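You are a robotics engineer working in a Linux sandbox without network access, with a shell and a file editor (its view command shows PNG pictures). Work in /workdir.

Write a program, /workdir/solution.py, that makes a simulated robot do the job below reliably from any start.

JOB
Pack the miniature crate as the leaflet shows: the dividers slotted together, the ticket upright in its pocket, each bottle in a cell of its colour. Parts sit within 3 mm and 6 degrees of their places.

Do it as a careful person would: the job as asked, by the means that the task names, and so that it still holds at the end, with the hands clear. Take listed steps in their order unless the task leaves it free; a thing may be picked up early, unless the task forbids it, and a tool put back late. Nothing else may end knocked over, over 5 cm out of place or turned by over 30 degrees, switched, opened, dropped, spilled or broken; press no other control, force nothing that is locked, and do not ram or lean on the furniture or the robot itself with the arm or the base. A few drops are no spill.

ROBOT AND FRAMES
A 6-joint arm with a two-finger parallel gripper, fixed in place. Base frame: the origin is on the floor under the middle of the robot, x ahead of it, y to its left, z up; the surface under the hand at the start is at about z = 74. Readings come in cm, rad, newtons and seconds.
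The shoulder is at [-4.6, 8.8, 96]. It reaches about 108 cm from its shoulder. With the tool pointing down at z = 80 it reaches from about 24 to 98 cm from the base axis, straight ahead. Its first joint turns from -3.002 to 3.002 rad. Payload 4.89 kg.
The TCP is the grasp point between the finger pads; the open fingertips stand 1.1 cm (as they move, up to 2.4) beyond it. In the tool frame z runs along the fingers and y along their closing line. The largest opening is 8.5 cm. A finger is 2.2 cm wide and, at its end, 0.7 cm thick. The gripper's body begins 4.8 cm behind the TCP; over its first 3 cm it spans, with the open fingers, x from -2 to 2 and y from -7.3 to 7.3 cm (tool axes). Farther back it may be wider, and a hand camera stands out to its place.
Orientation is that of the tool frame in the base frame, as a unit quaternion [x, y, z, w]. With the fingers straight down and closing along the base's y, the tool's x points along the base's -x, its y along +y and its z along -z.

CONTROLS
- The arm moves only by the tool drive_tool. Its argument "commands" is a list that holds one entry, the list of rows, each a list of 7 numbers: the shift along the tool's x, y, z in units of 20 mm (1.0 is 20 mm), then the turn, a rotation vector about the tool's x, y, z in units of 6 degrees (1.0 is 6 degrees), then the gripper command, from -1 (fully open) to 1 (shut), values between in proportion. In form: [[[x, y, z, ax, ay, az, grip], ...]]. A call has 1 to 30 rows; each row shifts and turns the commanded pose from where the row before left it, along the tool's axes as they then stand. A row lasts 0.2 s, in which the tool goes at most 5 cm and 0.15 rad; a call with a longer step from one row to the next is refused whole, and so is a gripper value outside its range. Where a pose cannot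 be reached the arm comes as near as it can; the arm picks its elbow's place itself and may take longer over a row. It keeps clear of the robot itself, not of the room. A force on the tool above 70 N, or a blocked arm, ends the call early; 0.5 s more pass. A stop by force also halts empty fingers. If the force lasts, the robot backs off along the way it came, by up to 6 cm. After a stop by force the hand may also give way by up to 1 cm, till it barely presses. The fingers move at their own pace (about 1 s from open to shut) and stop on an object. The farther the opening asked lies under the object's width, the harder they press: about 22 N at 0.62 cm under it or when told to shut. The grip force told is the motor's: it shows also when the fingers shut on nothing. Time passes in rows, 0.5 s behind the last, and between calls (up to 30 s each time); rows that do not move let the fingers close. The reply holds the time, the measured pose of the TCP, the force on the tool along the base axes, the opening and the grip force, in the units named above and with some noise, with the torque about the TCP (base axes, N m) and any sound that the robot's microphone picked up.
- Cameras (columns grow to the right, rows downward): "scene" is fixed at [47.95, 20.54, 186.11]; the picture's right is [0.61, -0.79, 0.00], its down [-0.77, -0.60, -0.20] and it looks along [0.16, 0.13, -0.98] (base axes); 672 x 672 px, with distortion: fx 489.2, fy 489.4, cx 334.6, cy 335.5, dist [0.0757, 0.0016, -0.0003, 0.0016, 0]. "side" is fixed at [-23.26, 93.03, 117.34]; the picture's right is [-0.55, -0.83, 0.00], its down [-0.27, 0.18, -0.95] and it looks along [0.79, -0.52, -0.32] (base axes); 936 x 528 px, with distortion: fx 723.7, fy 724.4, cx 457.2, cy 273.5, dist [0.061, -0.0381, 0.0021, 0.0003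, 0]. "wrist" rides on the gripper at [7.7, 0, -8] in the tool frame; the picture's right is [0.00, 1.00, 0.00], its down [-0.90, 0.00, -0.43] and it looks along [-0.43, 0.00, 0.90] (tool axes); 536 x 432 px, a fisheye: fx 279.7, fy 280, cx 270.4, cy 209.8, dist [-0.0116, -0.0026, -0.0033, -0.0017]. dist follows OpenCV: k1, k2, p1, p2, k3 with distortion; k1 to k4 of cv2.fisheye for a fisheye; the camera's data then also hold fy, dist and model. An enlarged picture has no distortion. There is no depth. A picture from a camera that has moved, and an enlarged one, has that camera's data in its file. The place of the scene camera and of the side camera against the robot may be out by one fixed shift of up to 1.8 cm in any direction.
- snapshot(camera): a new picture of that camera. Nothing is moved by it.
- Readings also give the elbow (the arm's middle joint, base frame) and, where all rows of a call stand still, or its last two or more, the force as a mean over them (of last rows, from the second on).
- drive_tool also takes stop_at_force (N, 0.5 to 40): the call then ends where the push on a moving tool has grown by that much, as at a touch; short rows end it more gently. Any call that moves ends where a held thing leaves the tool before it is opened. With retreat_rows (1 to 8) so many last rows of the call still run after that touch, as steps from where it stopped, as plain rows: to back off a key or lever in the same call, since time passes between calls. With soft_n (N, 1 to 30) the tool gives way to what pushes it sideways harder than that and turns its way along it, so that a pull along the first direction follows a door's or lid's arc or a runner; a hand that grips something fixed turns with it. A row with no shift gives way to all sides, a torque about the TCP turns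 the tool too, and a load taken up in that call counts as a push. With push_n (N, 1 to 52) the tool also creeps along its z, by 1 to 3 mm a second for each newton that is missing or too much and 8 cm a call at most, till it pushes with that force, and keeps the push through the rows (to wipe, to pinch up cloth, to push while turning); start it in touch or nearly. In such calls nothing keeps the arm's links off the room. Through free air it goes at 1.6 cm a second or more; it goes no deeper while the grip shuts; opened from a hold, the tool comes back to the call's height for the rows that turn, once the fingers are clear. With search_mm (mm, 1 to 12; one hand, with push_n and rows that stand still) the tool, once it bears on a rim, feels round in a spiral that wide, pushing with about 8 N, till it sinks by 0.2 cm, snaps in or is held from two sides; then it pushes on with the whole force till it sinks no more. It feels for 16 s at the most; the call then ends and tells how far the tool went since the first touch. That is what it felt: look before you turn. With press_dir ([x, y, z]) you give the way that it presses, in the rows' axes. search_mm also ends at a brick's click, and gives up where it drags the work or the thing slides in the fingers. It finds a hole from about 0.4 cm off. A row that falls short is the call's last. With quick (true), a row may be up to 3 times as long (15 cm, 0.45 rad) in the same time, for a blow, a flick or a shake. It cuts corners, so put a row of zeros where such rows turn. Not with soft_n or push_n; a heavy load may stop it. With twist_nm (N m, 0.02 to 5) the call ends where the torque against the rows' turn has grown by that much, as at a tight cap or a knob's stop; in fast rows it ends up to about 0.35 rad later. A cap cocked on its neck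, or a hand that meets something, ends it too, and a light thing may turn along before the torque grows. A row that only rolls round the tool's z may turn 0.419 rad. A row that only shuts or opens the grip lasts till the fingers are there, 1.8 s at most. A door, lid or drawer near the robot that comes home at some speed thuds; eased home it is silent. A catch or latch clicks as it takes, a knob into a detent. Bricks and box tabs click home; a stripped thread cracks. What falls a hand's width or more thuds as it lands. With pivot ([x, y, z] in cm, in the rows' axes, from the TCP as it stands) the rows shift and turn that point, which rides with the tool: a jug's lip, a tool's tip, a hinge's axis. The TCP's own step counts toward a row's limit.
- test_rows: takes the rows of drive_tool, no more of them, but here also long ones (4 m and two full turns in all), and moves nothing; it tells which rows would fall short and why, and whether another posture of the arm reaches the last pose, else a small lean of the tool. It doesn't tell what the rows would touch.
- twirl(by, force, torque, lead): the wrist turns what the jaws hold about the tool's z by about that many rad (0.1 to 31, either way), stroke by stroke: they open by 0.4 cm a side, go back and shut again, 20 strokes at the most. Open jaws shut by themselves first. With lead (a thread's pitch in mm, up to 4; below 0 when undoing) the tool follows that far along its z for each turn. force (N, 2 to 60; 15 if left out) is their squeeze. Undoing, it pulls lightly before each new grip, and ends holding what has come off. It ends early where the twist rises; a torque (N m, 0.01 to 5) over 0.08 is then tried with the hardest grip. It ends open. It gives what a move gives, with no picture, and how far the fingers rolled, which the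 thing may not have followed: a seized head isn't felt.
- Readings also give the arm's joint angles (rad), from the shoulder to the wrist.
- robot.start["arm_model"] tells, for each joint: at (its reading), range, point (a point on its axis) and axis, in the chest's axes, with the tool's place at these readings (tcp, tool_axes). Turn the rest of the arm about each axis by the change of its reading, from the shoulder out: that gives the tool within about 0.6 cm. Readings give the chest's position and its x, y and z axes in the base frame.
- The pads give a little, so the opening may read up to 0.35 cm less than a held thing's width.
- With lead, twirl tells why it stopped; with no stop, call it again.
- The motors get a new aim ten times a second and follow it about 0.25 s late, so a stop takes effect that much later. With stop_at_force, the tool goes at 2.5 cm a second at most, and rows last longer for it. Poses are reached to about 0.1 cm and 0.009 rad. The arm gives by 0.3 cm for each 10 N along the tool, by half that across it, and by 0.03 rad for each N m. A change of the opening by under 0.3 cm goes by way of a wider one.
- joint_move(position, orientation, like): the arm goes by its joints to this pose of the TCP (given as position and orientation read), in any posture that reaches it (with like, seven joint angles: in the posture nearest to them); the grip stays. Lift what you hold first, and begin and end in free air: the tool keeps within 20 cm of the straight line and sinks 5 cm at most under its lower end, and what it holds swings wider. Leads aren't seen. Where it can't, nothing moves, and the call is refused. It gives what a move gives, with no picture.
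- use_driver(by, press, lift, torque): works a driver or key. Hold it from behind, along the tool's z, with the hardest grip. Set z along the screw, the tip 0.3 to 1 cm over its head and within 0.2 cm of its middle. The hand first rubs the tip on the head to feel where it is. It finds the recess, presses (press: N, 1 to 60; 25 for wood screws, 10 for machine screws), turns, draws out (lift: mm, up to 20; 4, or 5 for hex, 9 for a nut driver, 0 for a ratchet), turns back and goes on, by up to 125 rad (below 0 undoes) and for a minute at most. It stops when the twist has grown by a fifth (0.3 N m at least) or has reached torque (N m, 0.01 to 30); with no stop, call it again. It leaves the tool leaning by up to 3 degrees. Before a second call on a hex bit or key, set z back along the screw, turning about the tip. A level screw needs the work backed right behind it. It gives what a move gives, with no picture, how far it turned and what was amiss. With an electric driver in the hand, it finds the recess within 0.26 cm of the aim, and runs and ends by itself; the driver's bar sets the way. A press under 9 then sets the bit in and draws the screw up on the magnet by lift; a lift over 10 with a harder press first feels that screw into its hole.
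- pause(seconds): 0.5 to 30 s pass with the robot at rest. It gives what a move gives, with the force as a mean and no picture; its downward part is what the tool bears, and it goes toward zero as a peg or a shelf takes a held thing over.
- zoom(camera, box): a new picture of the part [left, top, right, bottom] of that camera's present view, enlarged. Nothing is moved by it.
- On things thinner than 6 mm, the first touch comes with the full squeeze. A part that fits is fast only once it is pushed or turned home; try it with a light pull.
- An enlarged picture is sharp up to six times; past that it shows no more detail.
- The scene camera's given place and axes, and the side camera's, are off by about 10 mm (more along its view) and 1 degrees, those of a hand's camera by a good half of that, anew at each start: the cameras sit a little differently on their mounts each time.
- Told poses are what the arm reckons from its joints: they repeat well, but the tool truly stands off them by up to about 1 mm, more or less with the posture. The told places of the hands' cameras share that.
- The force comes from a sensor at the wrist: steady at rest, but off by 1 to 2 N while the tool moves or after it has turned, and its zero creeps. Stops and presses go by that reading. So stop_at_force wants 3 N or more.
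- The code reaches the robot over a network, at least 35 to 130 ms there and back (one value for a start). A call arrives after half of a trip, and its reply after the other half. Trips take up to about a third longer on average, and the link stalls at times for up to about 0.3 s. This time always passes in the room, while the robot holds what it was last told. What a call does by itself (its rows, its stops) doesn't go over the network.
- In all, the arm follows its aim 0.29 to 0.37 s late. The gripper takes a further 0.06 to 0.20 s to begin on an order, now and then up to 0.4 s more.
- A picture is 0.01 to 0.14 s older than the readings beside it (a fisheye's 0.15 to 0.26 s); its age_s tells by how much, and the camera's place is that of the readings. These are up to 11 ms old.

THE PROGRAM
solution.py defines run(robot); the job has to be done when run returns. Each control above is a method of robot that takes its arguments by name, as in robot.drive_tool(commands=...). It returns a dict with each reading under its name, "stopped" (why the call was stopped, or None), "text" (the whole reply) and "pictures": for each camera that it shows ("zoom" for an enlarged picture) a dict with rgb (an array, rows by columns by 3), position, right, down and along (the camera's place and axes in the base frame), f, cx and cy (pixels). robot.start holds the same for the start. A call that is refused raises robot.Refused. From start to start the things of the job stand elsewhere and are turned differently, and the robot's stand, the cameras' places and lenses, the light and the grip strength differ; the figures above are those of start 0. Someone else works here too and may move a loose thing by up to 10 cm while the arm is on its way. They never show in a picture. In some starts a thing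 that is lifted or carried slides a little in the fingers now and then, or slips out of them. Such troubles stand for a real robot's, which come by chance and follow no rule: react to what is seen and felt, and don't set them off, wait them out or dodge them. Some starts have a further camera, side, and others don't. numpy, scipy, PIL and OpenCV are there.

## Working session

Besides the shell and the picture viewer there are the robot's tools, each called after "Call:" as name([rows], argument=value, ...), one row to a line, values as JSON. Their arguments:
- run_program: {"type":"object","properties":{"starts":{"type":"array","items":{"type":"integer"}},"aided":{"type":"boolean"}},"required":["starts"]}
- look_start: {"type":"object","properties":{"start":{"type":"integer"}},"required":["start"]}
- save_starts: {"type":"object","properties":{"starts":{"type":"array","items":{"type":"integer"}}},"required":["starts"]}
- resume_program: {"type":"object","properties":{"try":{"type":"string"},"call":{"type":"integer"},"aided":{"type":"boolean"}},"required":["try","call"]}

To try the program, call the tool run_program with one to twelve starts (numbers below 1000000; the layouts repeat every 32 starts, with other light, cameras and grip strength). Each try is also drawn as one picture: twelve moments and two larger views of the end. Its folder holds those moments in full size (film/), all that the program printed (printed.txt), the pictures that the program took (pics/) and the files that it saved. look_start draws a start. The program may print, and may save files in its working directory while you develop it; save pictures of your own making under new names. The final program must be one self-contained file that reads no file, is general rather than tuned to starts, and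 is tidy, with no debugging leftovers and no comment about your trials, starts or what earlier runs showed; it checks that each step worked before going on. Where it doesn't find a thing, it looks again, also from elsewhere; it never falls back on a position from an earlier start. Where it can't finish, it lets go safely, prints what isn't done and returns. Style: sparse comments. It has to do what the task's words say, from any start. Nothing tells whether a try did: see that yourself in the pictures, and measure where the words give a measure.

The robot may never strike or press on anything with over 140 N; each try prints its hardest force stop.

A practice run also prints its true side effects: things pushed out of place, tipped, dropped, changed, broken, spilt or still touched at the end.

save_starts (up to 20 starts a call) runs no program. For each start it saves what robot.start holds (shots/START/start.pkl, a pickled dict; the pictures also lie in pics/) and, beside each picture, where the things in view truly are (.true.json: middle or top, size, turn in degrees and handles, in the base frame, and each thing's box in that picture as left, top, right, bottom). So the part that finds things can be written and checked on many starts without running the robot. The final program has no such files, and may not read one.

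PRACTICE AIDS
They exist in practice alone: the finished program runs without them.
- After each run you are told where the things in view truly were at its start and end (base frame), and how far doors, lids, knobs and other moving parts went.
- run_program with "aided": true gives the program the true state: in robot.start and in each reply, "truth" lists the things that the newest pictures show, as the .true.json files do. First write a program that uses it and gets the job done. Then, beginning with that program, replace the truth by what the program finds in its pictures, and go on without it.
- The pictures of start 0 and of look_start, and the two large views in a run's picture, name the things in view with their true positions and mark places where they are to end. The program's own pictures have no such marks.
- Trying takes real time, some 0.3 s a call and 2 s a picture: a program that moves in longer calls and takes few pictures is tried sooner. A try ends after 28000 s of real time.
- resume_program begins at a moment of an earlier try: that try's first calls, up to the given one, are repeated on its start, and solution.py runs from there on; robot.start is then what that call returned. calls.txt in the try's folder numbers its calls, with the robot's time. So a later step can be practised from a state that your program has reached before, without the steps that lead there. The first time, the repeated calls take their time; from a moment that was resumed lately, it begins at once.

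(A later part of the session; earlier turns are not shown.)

```bash
cd /workdir/dev; wc -l p*.py; ls /workdir; ls /workdir/dev; cat p1_base.py
```

```text
  331 p1_base.py
  104 p2_shapes.py
  439 p3_vision.py
  252 p4_bench.py
  440 p5_job.py
  194 p6_job.py
 1760 total
dev
pics
runs
shots
solution.py
start0
v
build.py
col.py
e1.py
ed.py
ev.py
lib0.py
meas.py
meas2.py
mk.py
mkx.py
offline.py
old
p1_base.py
p2_shapes.py
p3_vision.py
p4_bench.py
p5_job.py
p6_job.py
t1.py
t10.py
t11.py
t12.py
t2.py
t3.py
t4.py
t5.py
t6.py
t7.py
t8.py
t9.py
tools.py
tr.py
x0.npy
x_common.py
x_drop.py
x_falls.py
"""Packs the miniature crate: dividers, ticket, then twelve bottles, as the leaflet shows.

Lengths are in cm, angles in rad. A tool pose is a position and a rotation matrix in the base frame.
"""
import copy
import itertools

import cv2
import numpy as np
from scipy.spatial.distance import cdist
from scipy.spatial.transform import Rotation

TABLE = 74.0
UP = np.array([0.0, 0.0, 1.0])
TOOL_DOWN = np.diag([-1.0, 1.0, -1.0])
FULL_OPEN = 8.5
HAND_HEIGHT, CARRY_HEIGHT = TABLE + 11.3, TABLE + 12.8
HAND_CAMERA = np.array([7.7, 0.0, -8.0])


class Trouble(Exception):
    """A step that cannot be finished."""


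class Mishap(Exception):
    """An attempt that went wrong and is worth making again."""


class Slipped(Mishap):
    """The held thing has left the fingers."""


def rot(vector):
    return cv2.Rodrigues(np.asarray(vector, float))[0]


def turn_of(matrix):
    return Rotation.from_matrix(matrix).as_rotvec()


def wrap(angle, period=2 * np.pi):
    return (angle + period / 2) % period - period / 2


def unit(v):
    v = np.asarray(v, float)
    return v / (np.linalg.norm(v, axis=-1, keepdims=True) + 1e-12)


def heading(angle):
    return np.array([np.cos(angle), np.sin(angle), 0.0])


def bearing(v):
    return float(np.arctan2(v[1], v[0]))


def at_height(p, z):
    return np.array([p[0], p[1], z], float)


def flat_distance(a, b):
    return float(np.hypot(a[0] - b[0], a[1] - b[1]))


def tool(yaw, lean=0.0):
    """Fingers down, the hand camera looking towards yaw; a positive lean points the fingers that way too."""
    return rot(yaw * UP) @ TOOL_DOWN @ rot([0.0, -lean, 0.0])


class Pose:
    def __init__(self, p, R=None):
        self.p = np.array(p, float)
        self.R = np.eye(3) if R is None else np.array(R, float)

    def __call__(self, points):
        return np.asarray(points, float) @ self.R.T + self.p

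    def __mul__(self, other):
        return Pose(self(other.p), self.R @ other.R)

    def inverse(self):
        return Pose(-self.p @ self.R, self.R.T)

    def shifted(self, by):
        return Pose(self.p + by, self.R)

    def at(self, z):
        return Pose(at_height(self.p, z), self.R)

    def nudged(self, x):
        return self * Pose(x[:3], rot(x[3:6]))

    @property
    def yaw(self):
        return bearing(self.R[:, 0])


def standing(x, y, z, yaw):
    return Pose([x, y, z], rot(yaw * UP))


class Kinematics:
    """Closed-form joint angles of the arm, elbow up, to tell what is in reach."""

    def __init__(self, start):
        model = start["arm_model"]
        point, axis = np.array(model["point"]), np.array(model["axis"])
        chest = np.array(start["chest position"])
        self.foot = chest + point[0]
        normal = unit(axis[1])
        planar = lambda v: np.linalg.norm(v - (v @ normal) * normal)
        self.upper, self.fore = planar(point[3] - point[1]), planar(point[4] - point[3])
        wrist = point[5] + axis[5] * ((point[6] - point[5]) @ axis[5])
        self.side = (wrist - point[0]) @ normal
        self.knuckle = planar(wrist - point[4])
        self.hand = np.linalg.norm(np.array(model["tcp"]) - wrist)
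        self.roll_limit = min(abs(np.array(model["range"][6])))

    def wrist(self, pose):
        """The first joint, the wrist's centre as seen from that joint, and the axes of the two joints before it."""
        wrist = pose.p - self.hand * pose.R[:, 2] - self.foot
        swing = bearing(wrist) - np.arcsin(min(1.0, self.side / max(np.hypot(*wrist[:2]), 1e-6)))
        normal = heading(swing + np.pi / 2)
        return swing, wrist, normal, unit(np.cross(normal, pose.R[:, 2]))

    def wrist_clearance(self, pose, obstacles):
        _, wrist, normal, link = self.wrist(pose)
        corner = wrist + self.knuckle * link
        balls = self.foot + np.r_[np.linspace(wrist - 2 * link, corner, 4), np.linspace(corner + 2 * normal, corner - 15 * normal, 5)]
        return min(cdist(balls, obstacles).min(initial=np.inf), balls[:, 2].min() - TABLE) - 5.0

    def solve(self, pose):
        """Returns the first joint, the wrist roll and the reach to spare."""
        swing, wrist, normal, link = self.wrist(pose)
        inner = wrist + self.knuckle * link - self.side * normal
        roll = np.arctan2(-link @ pose.R[:, 1], link @ pose.R[:, 0])
        span = np.linalg.norm(inner)
        return swing, roll, min(self.upper + self.fore - span, span - 25.0)

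    def reaches(self, *poses, spare=1.0):
        for pose in poses:
            _, roll, left = self.solve(pose)
            if left < spare or abs(roll) > self.roll_limit - 0.08:
                return False
        return True

    def eased(self, pose):
        """The pose itself, or tilted outwards about the TCP just enough to come within reach."""
        axis = np.cross(unit(at_height(pose.p - self.foot, 0)), UP)
        for angle in np.arange(0, 0.9, 0.04):
            tilted = Pose(pose.p, rot(angle * axis) @ pose.R)
            if self.solve(tilted)[2] >= 1.2:
                return tilted
        return pose

    def split(self, pose):
        """An orientation as a tilt and a yaw, the yaw unwrapped as the wrist has to turn."""
        axis = np.cross(-UP, pose.R[:, 2])
        tilt = unit(axis) * np.arctan2(np.linalg.norm(axis), -pose.R[2, 2])
        yaw = bearing(-(rot(-tilt) @ pose.R)[:, 0])
        swing, roll, _ = self.solve(pose)
        return np.r_[tilt[:2], swing - roll + wrap(yaw - swing + roll)]


class Arm:
    """Absolute moves on top of drive_tool's relative rows."""

    def __init__(self, robot):
        self.robot = robot
        self.kin = Kinematics(robot.start)
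        self.opening = FULL_OPEN
        self.least_width = None
        self.note(robot.start)
        self.aim = self.pose

    def note(self, reply):
        self.reply = reply
        self.pose = Pose(reply["position"], Rotation.from_quat(reply["orientation"]).as_matrix())
        self.width = reply["width"]
        self.wrench = np.r_[reply.get("mean force", reply["wrist_force"]), np.array(reply["wrist_torque"]) * 100]
        return reply["stopped"]

    def drive(self, rows, **options):
        grip = float(np.clip(1 - 2 * self.opening / FULL_OPEN, -1, 1))
        try:
            return self.note(self.robot.drive_tool(commands=[[[*map(float, row), grip] for row in rows]], **options))
        except self.robot.Refused as refusal:
            return f"the move was refused ({refusal})"

    def path(self, goals, step, last=None):
        """Poses along straight legs through the goals, easing in and out of each leg."""
        poses, last = [], last or self.aim
        for goal in goals:
            a, b = self.kin.split(last), self.kin.split(goal)
            length = max(np.linalg.norm(goal.p - last.p) / step, np.linalg.norm(b - a) / 0.135)
            ramp = [0.3, 0.7] if length > 2 and step > 0.6 else []
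            body = length - 2 * sum(ramp)
            count = int(max(1, np.ceil(body)))
            shares = np.array(ramp + [body / count + 1e-9] * count + ramp[::-1])
            for s in np.cumsum(shares) / shares.sum():
                c = a + s * (b - a)
                poses.append(Pose(last.p + s * (goal.p - last.p), rot([c[0], c[1], 0.0]) @ tool(c[2])))
            last = goal
        return poses

    def move(self, *goals, step=4.0, rest=0, touch=None, push=None, free=True):
        """Returns whether a touch of that many newtons ended the move; push is a force to keep up on the way."""
        poses = self.path(goals, step)
        poses += poses[-1:] * rest
        for part in np.array_split(np.arange(len(poses)), int(np.ceil(len(poses) / 30))):
            rows, begin = [], self.aim
            for i in part:
                delta = self.aim.inverse() * poses[i]
                rows.append(np.r_[delta.p / 2, turn_of(delta.R) / np.radians(6)].round(6))
                self.aim = poses[i]
            stopped = self.drive(rows, **({"stop_at_force": touch} if touch else {"push_n": push} if push else {}))
            miss = self.aim.inverse() * self.pose
            dbg('move', np.round(self.aim.p, 2), 'miss', np.round(self.pose.p - self.aim.p, 2), np.round(turn_of(miss.R), 3), 'F', self.wrench.round(1), 'w', self.width, self.reply['finger_force'], 't', self.reply['clock'], (stopped or '')[:70], touch or '', extra(self.reply))
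            touched = bool(stopped) and "row's line" in stopped
            astray = np.linalg.norm(miss.p) > 1.5 or np.linalg.norm(turn_of(miss.R)) > 0.08
            if touched:
                way = unit(self.aim.p - begin.p)
                self.aim = self.aim.shifted(way * (way @ (self.pose.p - self.aim.p)))
            elif stopped or astray or push:
                self.aim = self.pose
            if self.least_width and (self.width < self.least_width or "left the tool" in (stopped or "")):
                self.least_width = None
                raise Slipped("it slipped out of the fingers")
            if touched:
                return True
            if stopped or astray:
                raise Mishap(stopped or "the arm fell short")
        if free and not touch:
            self.trust_reading()
        return False

    def trust_reading(self):
        """In free air the reading tells where the commanded pose has drifted to."""
        miss = self.aim.inverse() * self.pose
        self.aim = self.aim.nudged(np.r_[0.7 * miss.p, 0.5 * turn_of(miss.R)])

    def fingers(self, opening):
        self.opening, self.least_width = opening, None
        self.drive([np.zeros(6)])
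        dbg('fingers', opening, '->', self.width, self.reply['finger_force'], 'F', self.wrench.round(1), 't', self.reply['clock'], self.reply['stopped'] or '', extra(self.reply))
        return self.width


class View:
    """A picture with its camera."""

    def __init__(self, picture):
        self.rgb = picture["rgb"]
        axes = np.array([picture["right"], picture["down"], picture["along"]], float).T
        self.told = Pose(picture["position"], Rotation.from_matrix(axes).as_matrix())
        self.pose = self.told
        self.f = np.array([picture["f"], picture.get("fy", picture["f"])], float)
        self.c = np.array([picture["cx"], picture["cy"]], float)
        self.dist = np.array(picture.get("dist", np.zeros(5)), float)
        self.fisheye = picture.get("model") == "fisheye"

    def corrected(self, error):
        view = copy.copy(self)
        view.pose = self.told.nudged(error)
        return view

    def project(self, points):
        q = (np.asarray(points, float) - self.pose.p) @ self.pose.R
        k = self.dist
        if self.fisheye:
            r = np.hypot(q[..., 0], q[..., 1]) + 1e-9
            t = np.arctan2(r, q[..., 2])
            t2 = t * t
            xy = q[..., :2] * (t * (1 + t2 * (k[0] + t2 * (k[1] + t2 * (k[2] + t2 * k[3])))) / r)[..., None]
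        else:
            xy = q[..., :2] / np.maximum(q[..., 2:], 1e-3)
            if k.any():
                x, y = xy[..., 0], xy[..., 1]
                r2 = np.minimum(x * x + y * y, 1.5)
                gain = 1 + r2 * (k[0] + r2 * (k[1] + r2 * k[4]))
                xy = np.stack([x * gain + 2 * k[2] * x * y + k[3] * (r2 + 2 * x * x),
                               y * gain + k[2] * (r2 + 2 * y * y) + 2 * k[3] * x * y], -1)
        return xy * self.f + self.c

    def rays(self, pixels):
        pixels = np.asarray(pixels, float).reshape(-1, 1, 2)
        K = np.array([[self.f[0], 0, self.c[0]], [0, self.f[1], self.c[1]], [0, 0, 1]])
        if self.fisheye:
            xy = cv2.fisheye.undistortPoints(pixels, K, self.dist[:4])
        else:
            xy = cv2.undistortPoints(pixels, K, self.dist)
        return unit(np.c_[xy.reshape(-1, 2), np.ones(len(pixels))] @ self.pose.R.T)

    def on_plane(self, pixels, z):
        rays = self.rays(pixels)
        return self.pose.p + rays * ((z - self.pose.p[2]) / rays[:, 2])[:, None]

    def sees(self, points, border=2):
        pixels = self.project(points)
        size = np.array(self.rgb.shape[1::-1])
        inside = ((pixels >= border) & (pixels <= size - 1 - border)).all(-1)
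        if self.fisheye:
            inside &= np.linalg.norm(pixels - self.c, axis=-1) < 0.52 * size[0]
        return inside & ((np.asarray(points, float) - self.pose.p) @ self.pose.R[:, 2] > 0.5)


def sample(image, pixels):
    """Bilinear values of a float image at any array of pixels; NaN outside it."""
    flat = np.asarray(pixels, np.float32).reshape(-1, 2)
    grid = np.resize(flat, (len(flat) // 1024 + 1, 1024, 2))
    values = cv2.remap(image, grid, None, cv2.INTER_LINEAR, borderValue=(np.nan,) * 4)
    return values.reshape(-1, *image.shape[2:])[:len(flat)].reshape(np.shape(pixels)[:-1] + image.shape[2:])

#D
LOG = []
def dbg(*a):
    if not LOG: LOG.append(open('log.txt', 'w'))
    print(*a, file=LOG[0], flush=True)

def extra(reply):
    known = ('clock', 'position', 'orientation', 'wrist_', 'width', 'finger_force', 'joint', 'elbow', 'chest', 'mean force', 'stopped')
    out = ' | '.join(l for l in reply['text'].split('\n') if not l.startswith(known))
    things = reply.get('truth')
    things = things.get('things') if isinstance(things, dict) else things
    if things and reply['finger_force'] > 5:
        t = min(things, key=lambda t: np.linalg.norm(np.array(t['centre']) - reply['position']))
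        R = Rotation.from_quat(reply['orientation']).as_matrix()
        out += ' HELD %s %s tilt %s z %s' % (t['name'], np.round((np.array(t['centre']) - reply['position']) @ R, 2), t['tilt'], t['foot_top_z'])
    return out
#E
```

```bash
cd /workdir/dev; cat p2_shapes.py; cat p4_bench.py
```

```text
# Shapes. Convex pieces are given by their corners, obstacles by points on their skin.

def box(x, y, z):
    return np.array(list(itertools.product(x, y, z)), float)


def lathe(profile, sides=32):
    angle = np.arange(sides) * 2 * np.pi / sides
    return np.concatenate([np.c_[r * np.cos(angle), r * np.sin(angle), np.full(sides, z)] for z, r in profile])


def span(low, high, spacing=0.6):
    return np.linspace(low, high, int(np.ceil((high - low) / spacing)) + 1)


def fence(x, y, heights):
    return np.r_[box(span(-x, x), (-y, y), heights), box((-x, x), span(-y, y), heights)]


class Plate:
    """A divider or the ticket. Its origin is the middle of its top edge, with x along that edge.
    Its marks (slots or barcode) and the blank points beside them tell the top from the foot."""

    def __init__(self, name, length, height, thickness, tint, chamfer, marks, blank, depths):
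        self.name, self.length, self.height, self.thickness, self.tint = name, length, height, thickness, tint
        a, b = length / 2, thickness / 2
        self.corners = np.r_[box((-a, a), (-b, b), (0, 2 * chamfer - height)),
                             box((chamfer - a, a - chamfer), (-b, b), (-height,))]
        self.skin = box(span(-a, a), (-b, b), span(-height, 0, 0.75))
        self.middle, self.foot = np.array([0, 0, -height / 2]), np.array([0, 0, -height])
        self.marks, self.blank = (box(np.r_[x, -np.array(x)], (0,), -span(*depths, 0.2)) for x in (marks, blank))

    def upper(self, depth):
        """The piece of it that lies within this depth of the top edge."""
        return [(np.maximum(self.corners, [-np.inf, -np.inf, -depth]), self.tint)]


LONG = Plate("long divider", 16.8, 6.0, 0.3, "wood", 0.3, (0, 4.1), (0.7, 3.4, 4.8), (0.7, 2.5))
SHORT = Plate("short divider", 12.7, 6.0, 0.3, "wood", 0.3, (2.05,), (1.35, 2.75), (3.5, 5.3))
TICKET = Plate("ticket", 5.6, 6.6, 0.2, "ticket", 0.0, (0.3, 0.9, 1.5), (2.5,), (4.2, 5.2))
HALF_TURN = standing(0, 0, 0, np.pi)

# The crate's origin is on the table under its middle; its pocket is on the -y side.
CRATE_HALF = np.array([8.74, 6.69])
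RIM, FLOOR, PITCH, WALL = 5.35, 0.4, 4.1, 0.7
GRID_TOP = FLOOR + LONG.height
CRATE = box((-CRATE_HALF[0], CRATE_HALF[0]), (-CRATE_HALF[1], CRATE_HALF[1]), (0, RIM))
POCKET_Y, POCKET_FLOOR, POCKET_TOP = -6.86, 1.4, 3.45
POCKET_LIP = box(span(-2.8, 2.8), (-7.15,), (POCKET_TOP,))
BRACKETS = box((-10.8, -9.8, 9.8, 10.8), (-6.6, -5.4, -4.2, 4.2, 5.4, 6.6), (0.7,))
CRATE_SKIN = np.r_[fence(*CRATE_HALF, (1.5, 3, 3.8, 4.6, RIM)), fence(*CRATE_HALF - WALL, (3.5, RIM)), POCKET_LIP, BRACKETS]
CELLS = [np.array([(column - 1.5) * PITCH, (1 - row) * PITCH, FLOOR]) for row in range(3) for column in range(4)]

# The rack's slots run along its x; the first holds the ticket.
RACK_HALF, RACK_FLOOR, RACK_TOP = (5.0, 11.6), 0.6, 2.2
RACK = box(*[(-half, half) for half in RACK_HALF], (0, RACK_TOP))
RACK_SKIN = np.r_[box(*[span(-half, half) for half in RACK_HALF], (RACK_TOP,)), fence(*RACK_HALF, (0.8, 1.5))]

# A bottle's origin is the middle of its foot.
BOTTLE_R, BOTTLE_H, CAP_R, CAP_FOOT = 1.75, 9.8, 0.97, 7.65
BODY = lathe([(0, 1.55), (0.25, BOTTLE_R), (6.0, BOTTLE_R), (7.3, 0.85)])
CAP = lathe([(CAP_FOOT, CAP_R), (BOTTLE_H, CAP_R)])
BOTTLE_SKIN = lathe([(z, BOTTLE_R) for z in span(0, 6, 1)] + [(6.7, 1.3)] + [(z, CAP_R) for z in span(7.4, BOTTLE_H)], 16)
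BOTTLE_HULL = lathe([(0, 2.0), (6.5, 2.0), (BOTTLE_H + 0.2, 1.2)], 12)
COLOURS = ("red", "blue", "white")

# The leaflet's origin is the middle of the discs in its view from above; it leans back towards +y.
LEAFLET_LEAN, DISC_PITCH, DISC_RISE = 0.52, 2.08, 4.8
LEAFLET_SKIN = box(span(-35, 8, 1.2), (0,), span(-DISC_RISE, 26, 1.2)) @ rot([-LEAFLET_LEAN, 0, 0]).T


def fingertip(opening):
    """How far the fingertips stand beyond the TCP."""
    return np.sqrt(32.66 - (opening / 2 - 0.6) ** 2) - 3.315


def hand_boxes(opening):
    """The half of the hand on the tool's +y side, as boxes: lowest and highest corner."""
    pad, tip = opening / 2, fingertip(opening)
    return np.array([[(-1.1, pad, tip - 0.8), (1.1, pad + 0.75, tip)],
                     [(-1.1, pad, tip - 3.9), (1.1, pad + 1.35, tip - 0.8)],
                     [(-1.9, pad, -4.8), (1.9, pad + 3.05, tip - 3.9)],
                     [(-2.0, -1, -9.5), (2.0, 6.4 + opening / 9, -4.8)],
                     [(-4.0, -1, -21), (4.0, 4.2, -7.5)],
                     [(3.0, -1, -12.5), (10.4, 1.6, -7.0)],
                     [(-6.5, -1, -32), (6.5, 6.5, -21)]])


def hand_pieces(opening):
    return [box(*corners.T) * [1, side, 1] for corners in hand_boxes(opening) for side in (1, -1)]


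def clearance(pose, opening, obstacles):
    """The hand's distance from the obstacles and the table, 3 at the most."""
    local = pose.inverse()(obstacles)
    local = local[(abs(local - [2, 0, -14]) < [12, 11, 20]).all(1)]
    local[:, 1] = abs(local[:, 1])
    boxes = hand_boxes(opening)
    gaps = np.maximum(boxes[:, None, 0] - local, local - boxes[:, None, 1]).max(2)
    upward = pose.R[2] * [1, -np.sign(pose.R[2, 1]), 1]
    lowest = pose.p[2] + (boxes * upward).min(1).sum(1).min()
    return min(gaps.min(initial=3.0), lowest - TABLE)


# Looking about, and moving among what has been seen

class Bench:
    def __init__(self, robot):
        self.robot = robot
        self.arm = Arm(robot)
        self.kin = self.arm.kin
        self.lenses = {name: View(robot.start["pictures"][name]) for name in ("scene", "wrist")}
        self.mount = self.arm.pose.inverse() * self.lenses["wrist"].told
        self.error = {name: np.zeros(6) for name in self.lenses}
        self.table = {}
        self.crate = self.rack = self.leaflet = None
        self.parts = [Part(LONG, 5, 0, PITCH / 2), Part(LONG, 4, 0, -PITCH / 2), Part(SHORT, 3, 0, 0, np.pi / 2),
                      Part(SHORT, 2, PITCH, 0, np.pi / 2), Part(SHORT, 1, -PITCH, 0, np.pi / 2), Part(TICKET, 0, 0, POCKET_Y)]
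        self.bottles = []
        self.packed = {}
        self.load = self.held = self.source = None

    def camera(self, name):
        view = self.lenses[name]
        if name == "wrist":
            view.told = self.arm.pose * self.mount
        return view.corrected(self.error[name])

    def look(self, name="wrist", points=None, box=None):
        """A picture, enlarged to the given points or box if there are any."""
        if points is not None:
            pixels = self.camera(name).project(points)
            box = np.r_[pixels.min(0) - 6, pixels.max(0) + 6]
        if box is None:
            picture = self.robot.snapshot(camera=name)["pictures"][name]
        else:
            size = np.array(self.lenses[name].rgb.shape[1::-1])
            half = np.maximum((np.array(box[2:]) - box[:2]) / 2, size[0] / 12)
            middle = np.clip((np.array(box[2:]) + box[:2]) / 2, 20, size - 20)
            box = np.r_[np.maximum(middle - half, 0), np.minimum(middle + half, size)]
            picture = self.robot.zoom(camera=name, box=[int(v) for v in box])["pictures"]["zoom"]
        table = self.table.get(name)
        if table is None and self.crate:
            table = self.table[name] = table_colour(View(picture), self.crate.p, 13, 30)
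        if table is None:
            table = table_colour(View(picture), self.arm.pose.p, 0, 45)
        if table is None:
            raise Mishap("the table is not in view")
        #D
        self.log_picture(name, picture, table)
        #E
        view = Picture(picture, table, self.error[name])
        view.hand = [self.arm.pose(piece) for piece in hand_pieces(self.arm.width)[:8]] if name == "wrist" else []
        return view

    #D
    def log_picture(self, name, picture, table):
        import pickle
        self.count = getattr(self, 'count', 0) + 1
        self.truth = self.robot.last.get('truth')
        pr = lambda p: None if p is None else (p.p, p.R)
        meta = dict(name=name, pic={k: v for k, v in picture.items()}, table=table, error=self.error[name].copy(),
                    tool=(self.arm.pose.p, self.arm.pose.R), width=self.arm.width, truth=self.truth, tag=getattr(self, 'tag', ''),
                    crate=pr(self.crate), rack=pr(self.rack), leaflet=pr(self.leaflet), held=pr(self.held), call=self.robot.calls,
                    parts=[(p.place, pr(p.pose)) for p in self.parts], bottles=[(b.colour, pr(b.pose)) for b in self.bottles], packed={k: b.colour for k, b in self.packed.items()})
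        meta['pic']['rgb'] = None
        meta['sum'] = int(picture['rgb'].astype(np.int64).sum())
        pickle.dump(meta, open('meta_%03d.pkl' % self.count, 'wb'))
        dbg('  pic', self.count, name, meta['tag'], 'call', self.robot.calls)

    def log_truth(self, word, near):
        things = self.truth.get('things') if isinstance(self.truth, dict) else self.truth
        for t in things or []:
            if word in t['name'] and np.linalg.norm(np.array(t['centre']) - near) < 2:
                dbg('    truth', t['name'], t['centre'], 'off', np.round(np.array(t['centre']) - near, 2), 'yaw', t['yaw'], 'tilt', t['tilt'])
    #E

    def obstacles(self, without=None):
        things = [thing for thing in [*self.parts, *self.bottles, *self.packed.values()]
                  if thing.pose and thing is not without and thing is not self.load]
        fixed = [(self.crate, CRATE_SKIN), (self.rack, RACK_SKIN), (self.leaflet, LEAFLET_SKIN)]
        return np.concatenate([np.zeros((0, 3))] + [thing.pose(thing.skin) for thing in things]
                              + [pose(skin) for pose, skin in fixed if pose])

    def room(self, pose, opening, obstacles):
        return min(clearance(pose, opening, obstacles), self.kin.wrist_clearance(pose, obstacles))

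    def shortfall(self, pose):
        """How much higher the hand and its load have to be to pass over standing bottles."""
        lack = HAND_HEIGHT - pose(np.concatenate(hand_pieces(self.arm.opening)))[:, 2].min()
        if self.load:
            lack = max(lack, CARRY_HEIGHT - (pose * self.held)(self.load.skin)[:, 2].min())
        return max(0.0, lack)

    def aloft(self, pose):
        for _ in range(2):
            pose = pose.shifted(self.shortfall(self.kin.eased(pose)) * UP)
        return self.kin.eased(pose)

    def travel(self, goal, rest=2):
        """Up and across, round the leaflet if need be, to the goal or to carrying height above it."""
        arm, obstacles = self.arm, self.obstacles()
        start, end = self.aloft(arm.aim), self.aloft(goal)
        dip = max(self.shortfall(pose) for pose in arm.path([end], 4.0, start))
        start, end = (self.kin.eased(pose.shifted(dip * UP)) for pose in (start, end))
        routes = [[end]]
        for back in (6, 14, 24):
            a, b = (pose.shifted(back * unit(at_height(self.kin.foot - pose.p, 0))) for pose in (start, end))
            routes += [[a, end], [b, end], [a, b, end]]
        room = lambda legs: min(self.room(pose, arm.opening, obstacles) for pose in arm.path(legs, 4.0, start))
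        legs = next((legs for legs in routes if room(legs) > 0.9), None) or max(routes, key=room)
        dbg('route', routes.index(legs), round(room(legs), 2))
        legs = [start] * int(start.p[2] > arm.aim.p[2] + 0.2) + legs
        arm.move(*legs, step=3.0 if self.load else 4.5, rest=rest)

    def view_from(self, eye, yaws, lean=0.0):
        """Brings the hand camera to a point, facing whichever of the yaws takes the least turn of the wrist."""
        poses = [self.kin.eased(Pose(eye - tool(yaw, lean) @ HAND_CAMERA, tool(yaw, lean))) for yaw in np.atleast_1d(yaws)]
        roll = self.kin.solve(self.arm.aim)[1]
        self.arm.opening = FULL_OPEN
        self.travel(min(poses, key=lambda pose: abs(self.kin.solve(pose)[1] - roll) + 9 * (not self.kin.reaches(pose))))

    def lookouts(self):
        """Pictures of the table from both cameras, with the arm in one place after another."""
        yield self.look("scene")
        home = bearing((self.crate or self.arm.pose).p - self.kin.foot)
        for radius, turn in ((42, -0.9), (62, -0.6), (42, -0.2), (66, -0.2), (62, 0.2), (62, 0.55), (42, 0.8)):
            self.view_from(at_height(self.kin.foot + radius * heading(home + turn), TABLE + 40), home + turn)
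            yield self.look("scene")
            yield self.look("wrist")

    def locate_crate(self):
        self.tag = 'crate'
        for view in self.lookouts():
            crate = find_crate(view, self.kin.foot + [35, 0, 0], 110)
            if crate:
                self.crate = crate if crate.R[:, 1] @ crate.p > 0 else crate * HALF_TURN
                if self.calibrate(view):
                    return
                self.crate, self.table, self.error["wrist"] = None, {}, np.zeros(6)
        raise Trouble("the crate was not found")

    def calibrate(self, first):
        """Finds the crate's exact place and how the cameras truly sit, from several views of its rim."""
        rough, flat = self.crate, np.array([3, 3, 0, 0, 0, 0.2])
        self.view_from(rough([0, -3, 32]), rough.yaw + np.pi / 2)
        view = self.look()
        crate = find_crate(view, rough.p, 25)
        if not crate:
            return False
        crate = standing(*crate.p, rough.yaw + wrap(crate.yaw - rough.yaw, np.pi))
        self.crate = Fit([view], [(CRATE, "dark")], crate, flat, (1.5, 0.8, 0.5), crate_edges).pose
        views = []
        for turn, rise, aside in ((0, 27, 0), (0, 18, -7), (0, 18, 7), (1, 18, 0), (-1, 18, 0)):
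            yaw = self.crate.yaw + np.pi / 2 * (1 + turn)
            self.view_from(self.crate([aside, 0, RIM + rise]) - heading(yaw) * (CRATE_HALF[1 - abs(turn)] - 2.8), yaw)
            views.append(self.look(points=self.crate(CRATE[1::2] * [1.2, 1.25, 1])))
            fit = Fit(views, [(CRATE, "dark")], self.crate, flat, (1.5, 0.8, 0.4, 0.2, 0.12), crate_edges,
                      np.array([0.5, 0.5, 1.0, 0.01, 0.01, 0.01]), self.error["wrist"])
            self.crate, self.error["wrist"] = fit.pose, fit.error
            dbg('calib', np.round(self.crate.p, 3), np.degrees(self.crate.yaw), np.round(fit.error, 4).tolist(), fit.support)
        if fit.support < 0.6:
            return False
        self.front = self.crate
        dbg('pocket', views[0].corrected(fit.error).share("table", self.crate(POCKET_LIP)))
        if views[0].corrected(fit.error).share("table", self.crate(POCKET_LIP)) > 0.7:
            self.crate = self.crate * HALF_TURN
        if not first.hand:
            mine = Fit([first], [(CRATE, "dark")], rough, flat, (1.2, 0.8)).pose
            turn = rot(wrap(self.crate.yaw - mine.yaw, np.pi) * UP)
            error = first.told.inverse() * Pose(self.crate.p, turn) * Pose(-mine.p) * first.told
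            self.error["scene"] = np.r_[error.p, turn_of(error.R)]
            dbg('scene error', self.error['scene'].round(3))
        return True

    def read_plan(self):
        self.tag = 'leaflet'
        for x, y, z, lean in ((4, 7, 31, 0.15), (14, 5, 30, 0.2), (-8, 5, 30, 0.2), (0, -6, 26, 0.6), (25, -20, 36, 0.6), (-25, -20, 36, 0.6)):
            self.view_from(self.front([x, y, z]), self.front.yaw + np.pi / 2, lean)
            for name in ("wrist", "scene"):
                for patch in colourful_patch(self.look(name)):
                    reading = read_leaflet(self.look(name, box=patch), self.crate)
                    if reading and all(reading[0].count(colour) == 4 for colour in COLOURS):
                        plan, self.leaflet = reading
                        dbg('plan', plan, (self.front.inverse() * self.leaflet).p.round(1), np.degrees(self.leaflet.yaw))
                        return plan
        raise Trouble("the leaflet could not be read")

    def locate_rack(self):
        self.tag = 'rack'
        racked = [part for part in self.parts if part.place == "rack"]
        for view in self.lookouts():
            centre = find_patch(view, view.mask("wood"), self.crate, 20)
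            if centre is not None:
                yaw = bearing(centre - self.kin.foot)
                self.view_from(at_height(centre, TABLE + 30) - heading(yaw) * 9, yaw)
                rack = find_rack(self.look(points=at_height(centre, TABLE) + lathe([(0, 18), (7, 18)])), centre, racked)
                if rack:
                    return self.set_rack(rack)
        raise Trouble("the rack was not found")

    def set_rack(self, rack):
        self.rack = rack
        for part in self.parts:
            if part.place == "rack":
                part.pose = rack * part.slot

    def refit_rack(self, views, cover=()):
        """Corrects the rack's pose, and tells whether it is where it was thought to be."""
        plates = [*cover, *(part.pose(part.plate.corners) for part in self.parts if part.place == "rack")]
        fit = Fit(views, [(RACK, "wood")], self.rack, np.array([0.5, 0.5, 0, 0, 0, 0.05]), (0.55, 0.3, 0.15, 0.1),
                  lambda view, pose, points, tint: ~hidden(view, points, plates))
        dbg('rack refit', fit.shift.round(2), round(fit.support, 2))
        if fit.support > 0.35:
            self.set_rack(fit.pose)
        return fit.support > 0.35

    def notice_bottles(self, view):
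        """Brings the list of loose bottles up to date with a picture, and returns those that it shows."""
        seen = []
        for found in find_bottles(view, self.crate):
            if self.leaflet and np.linalg.norm(self.leaflet(LEAFLET_SKIN) - found.middle, axis=1).min() < 1.5:
                continue
            known = [bottle for bottle in self.bottles if bottle.colour == found.colour and bottle not in seen
                     and flat_distance(bottle.middle, found.middle) < 3]
            if known:
                known[0].pose = found.pose
            else:
                self.bottles.append(found)
            seen.append(known[0] if known else found)
        for bottle in [bottle for bottle in self.bottles if bottle not in seen]:
            if view.share("table", bottle.pose(lathe([(z, 0.6) for z in (6.5, 8, 9.5)], 6))) > 0.8:
                self.bottles.remove(bottle)
        dbg('bottles seen', len(seen), 'known', len(self.bottles), 'packed', len(self.packed))
        return seen

    def survey(self):
        self.tag = 'survey'
        self.notice_bottles(self.look("scene", points=self.front(box((-30, 58), (-26, 36), (0, 10)))))

    def refit_crate(self, view, cover=()):
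        keep = lambda view, pose, points, tint: crate_edges(view, pose, points, tint) & ~hidden(view, points, cover)
        fit = Fit([view], [(CRATE, "dark")], self.crate, np.array([0.2, 0.2, 0, 0, 0, 0.02]), (0.4, 0.2, 0.12), keep)
        dbg('crate refit', fit.shift.round(3), round(fit.support, 2), len(fit.marks))
        if fit.support > 0.5:
            self.crate = fit.pose

    def look_into_crate(self, turn=0):
        """A picture from above; with a turn, one from a little aside."""
        eye = self.crate(5 * heading(0.8 + 2 * turn) * bool(turn) + (RIM + 20) * UP)
        self.view_from(eye, self.crate.yaw + np.arange(4) * np.pi / 2, -0.2)
        view = self.look(points=self.crate(CRATE * [1.2, 1.3, 1.8]))
        self.refit_crate(view, [bottle.pose(BOTTLE_HULL) for bottle in self.packed.values()])
        return view
```

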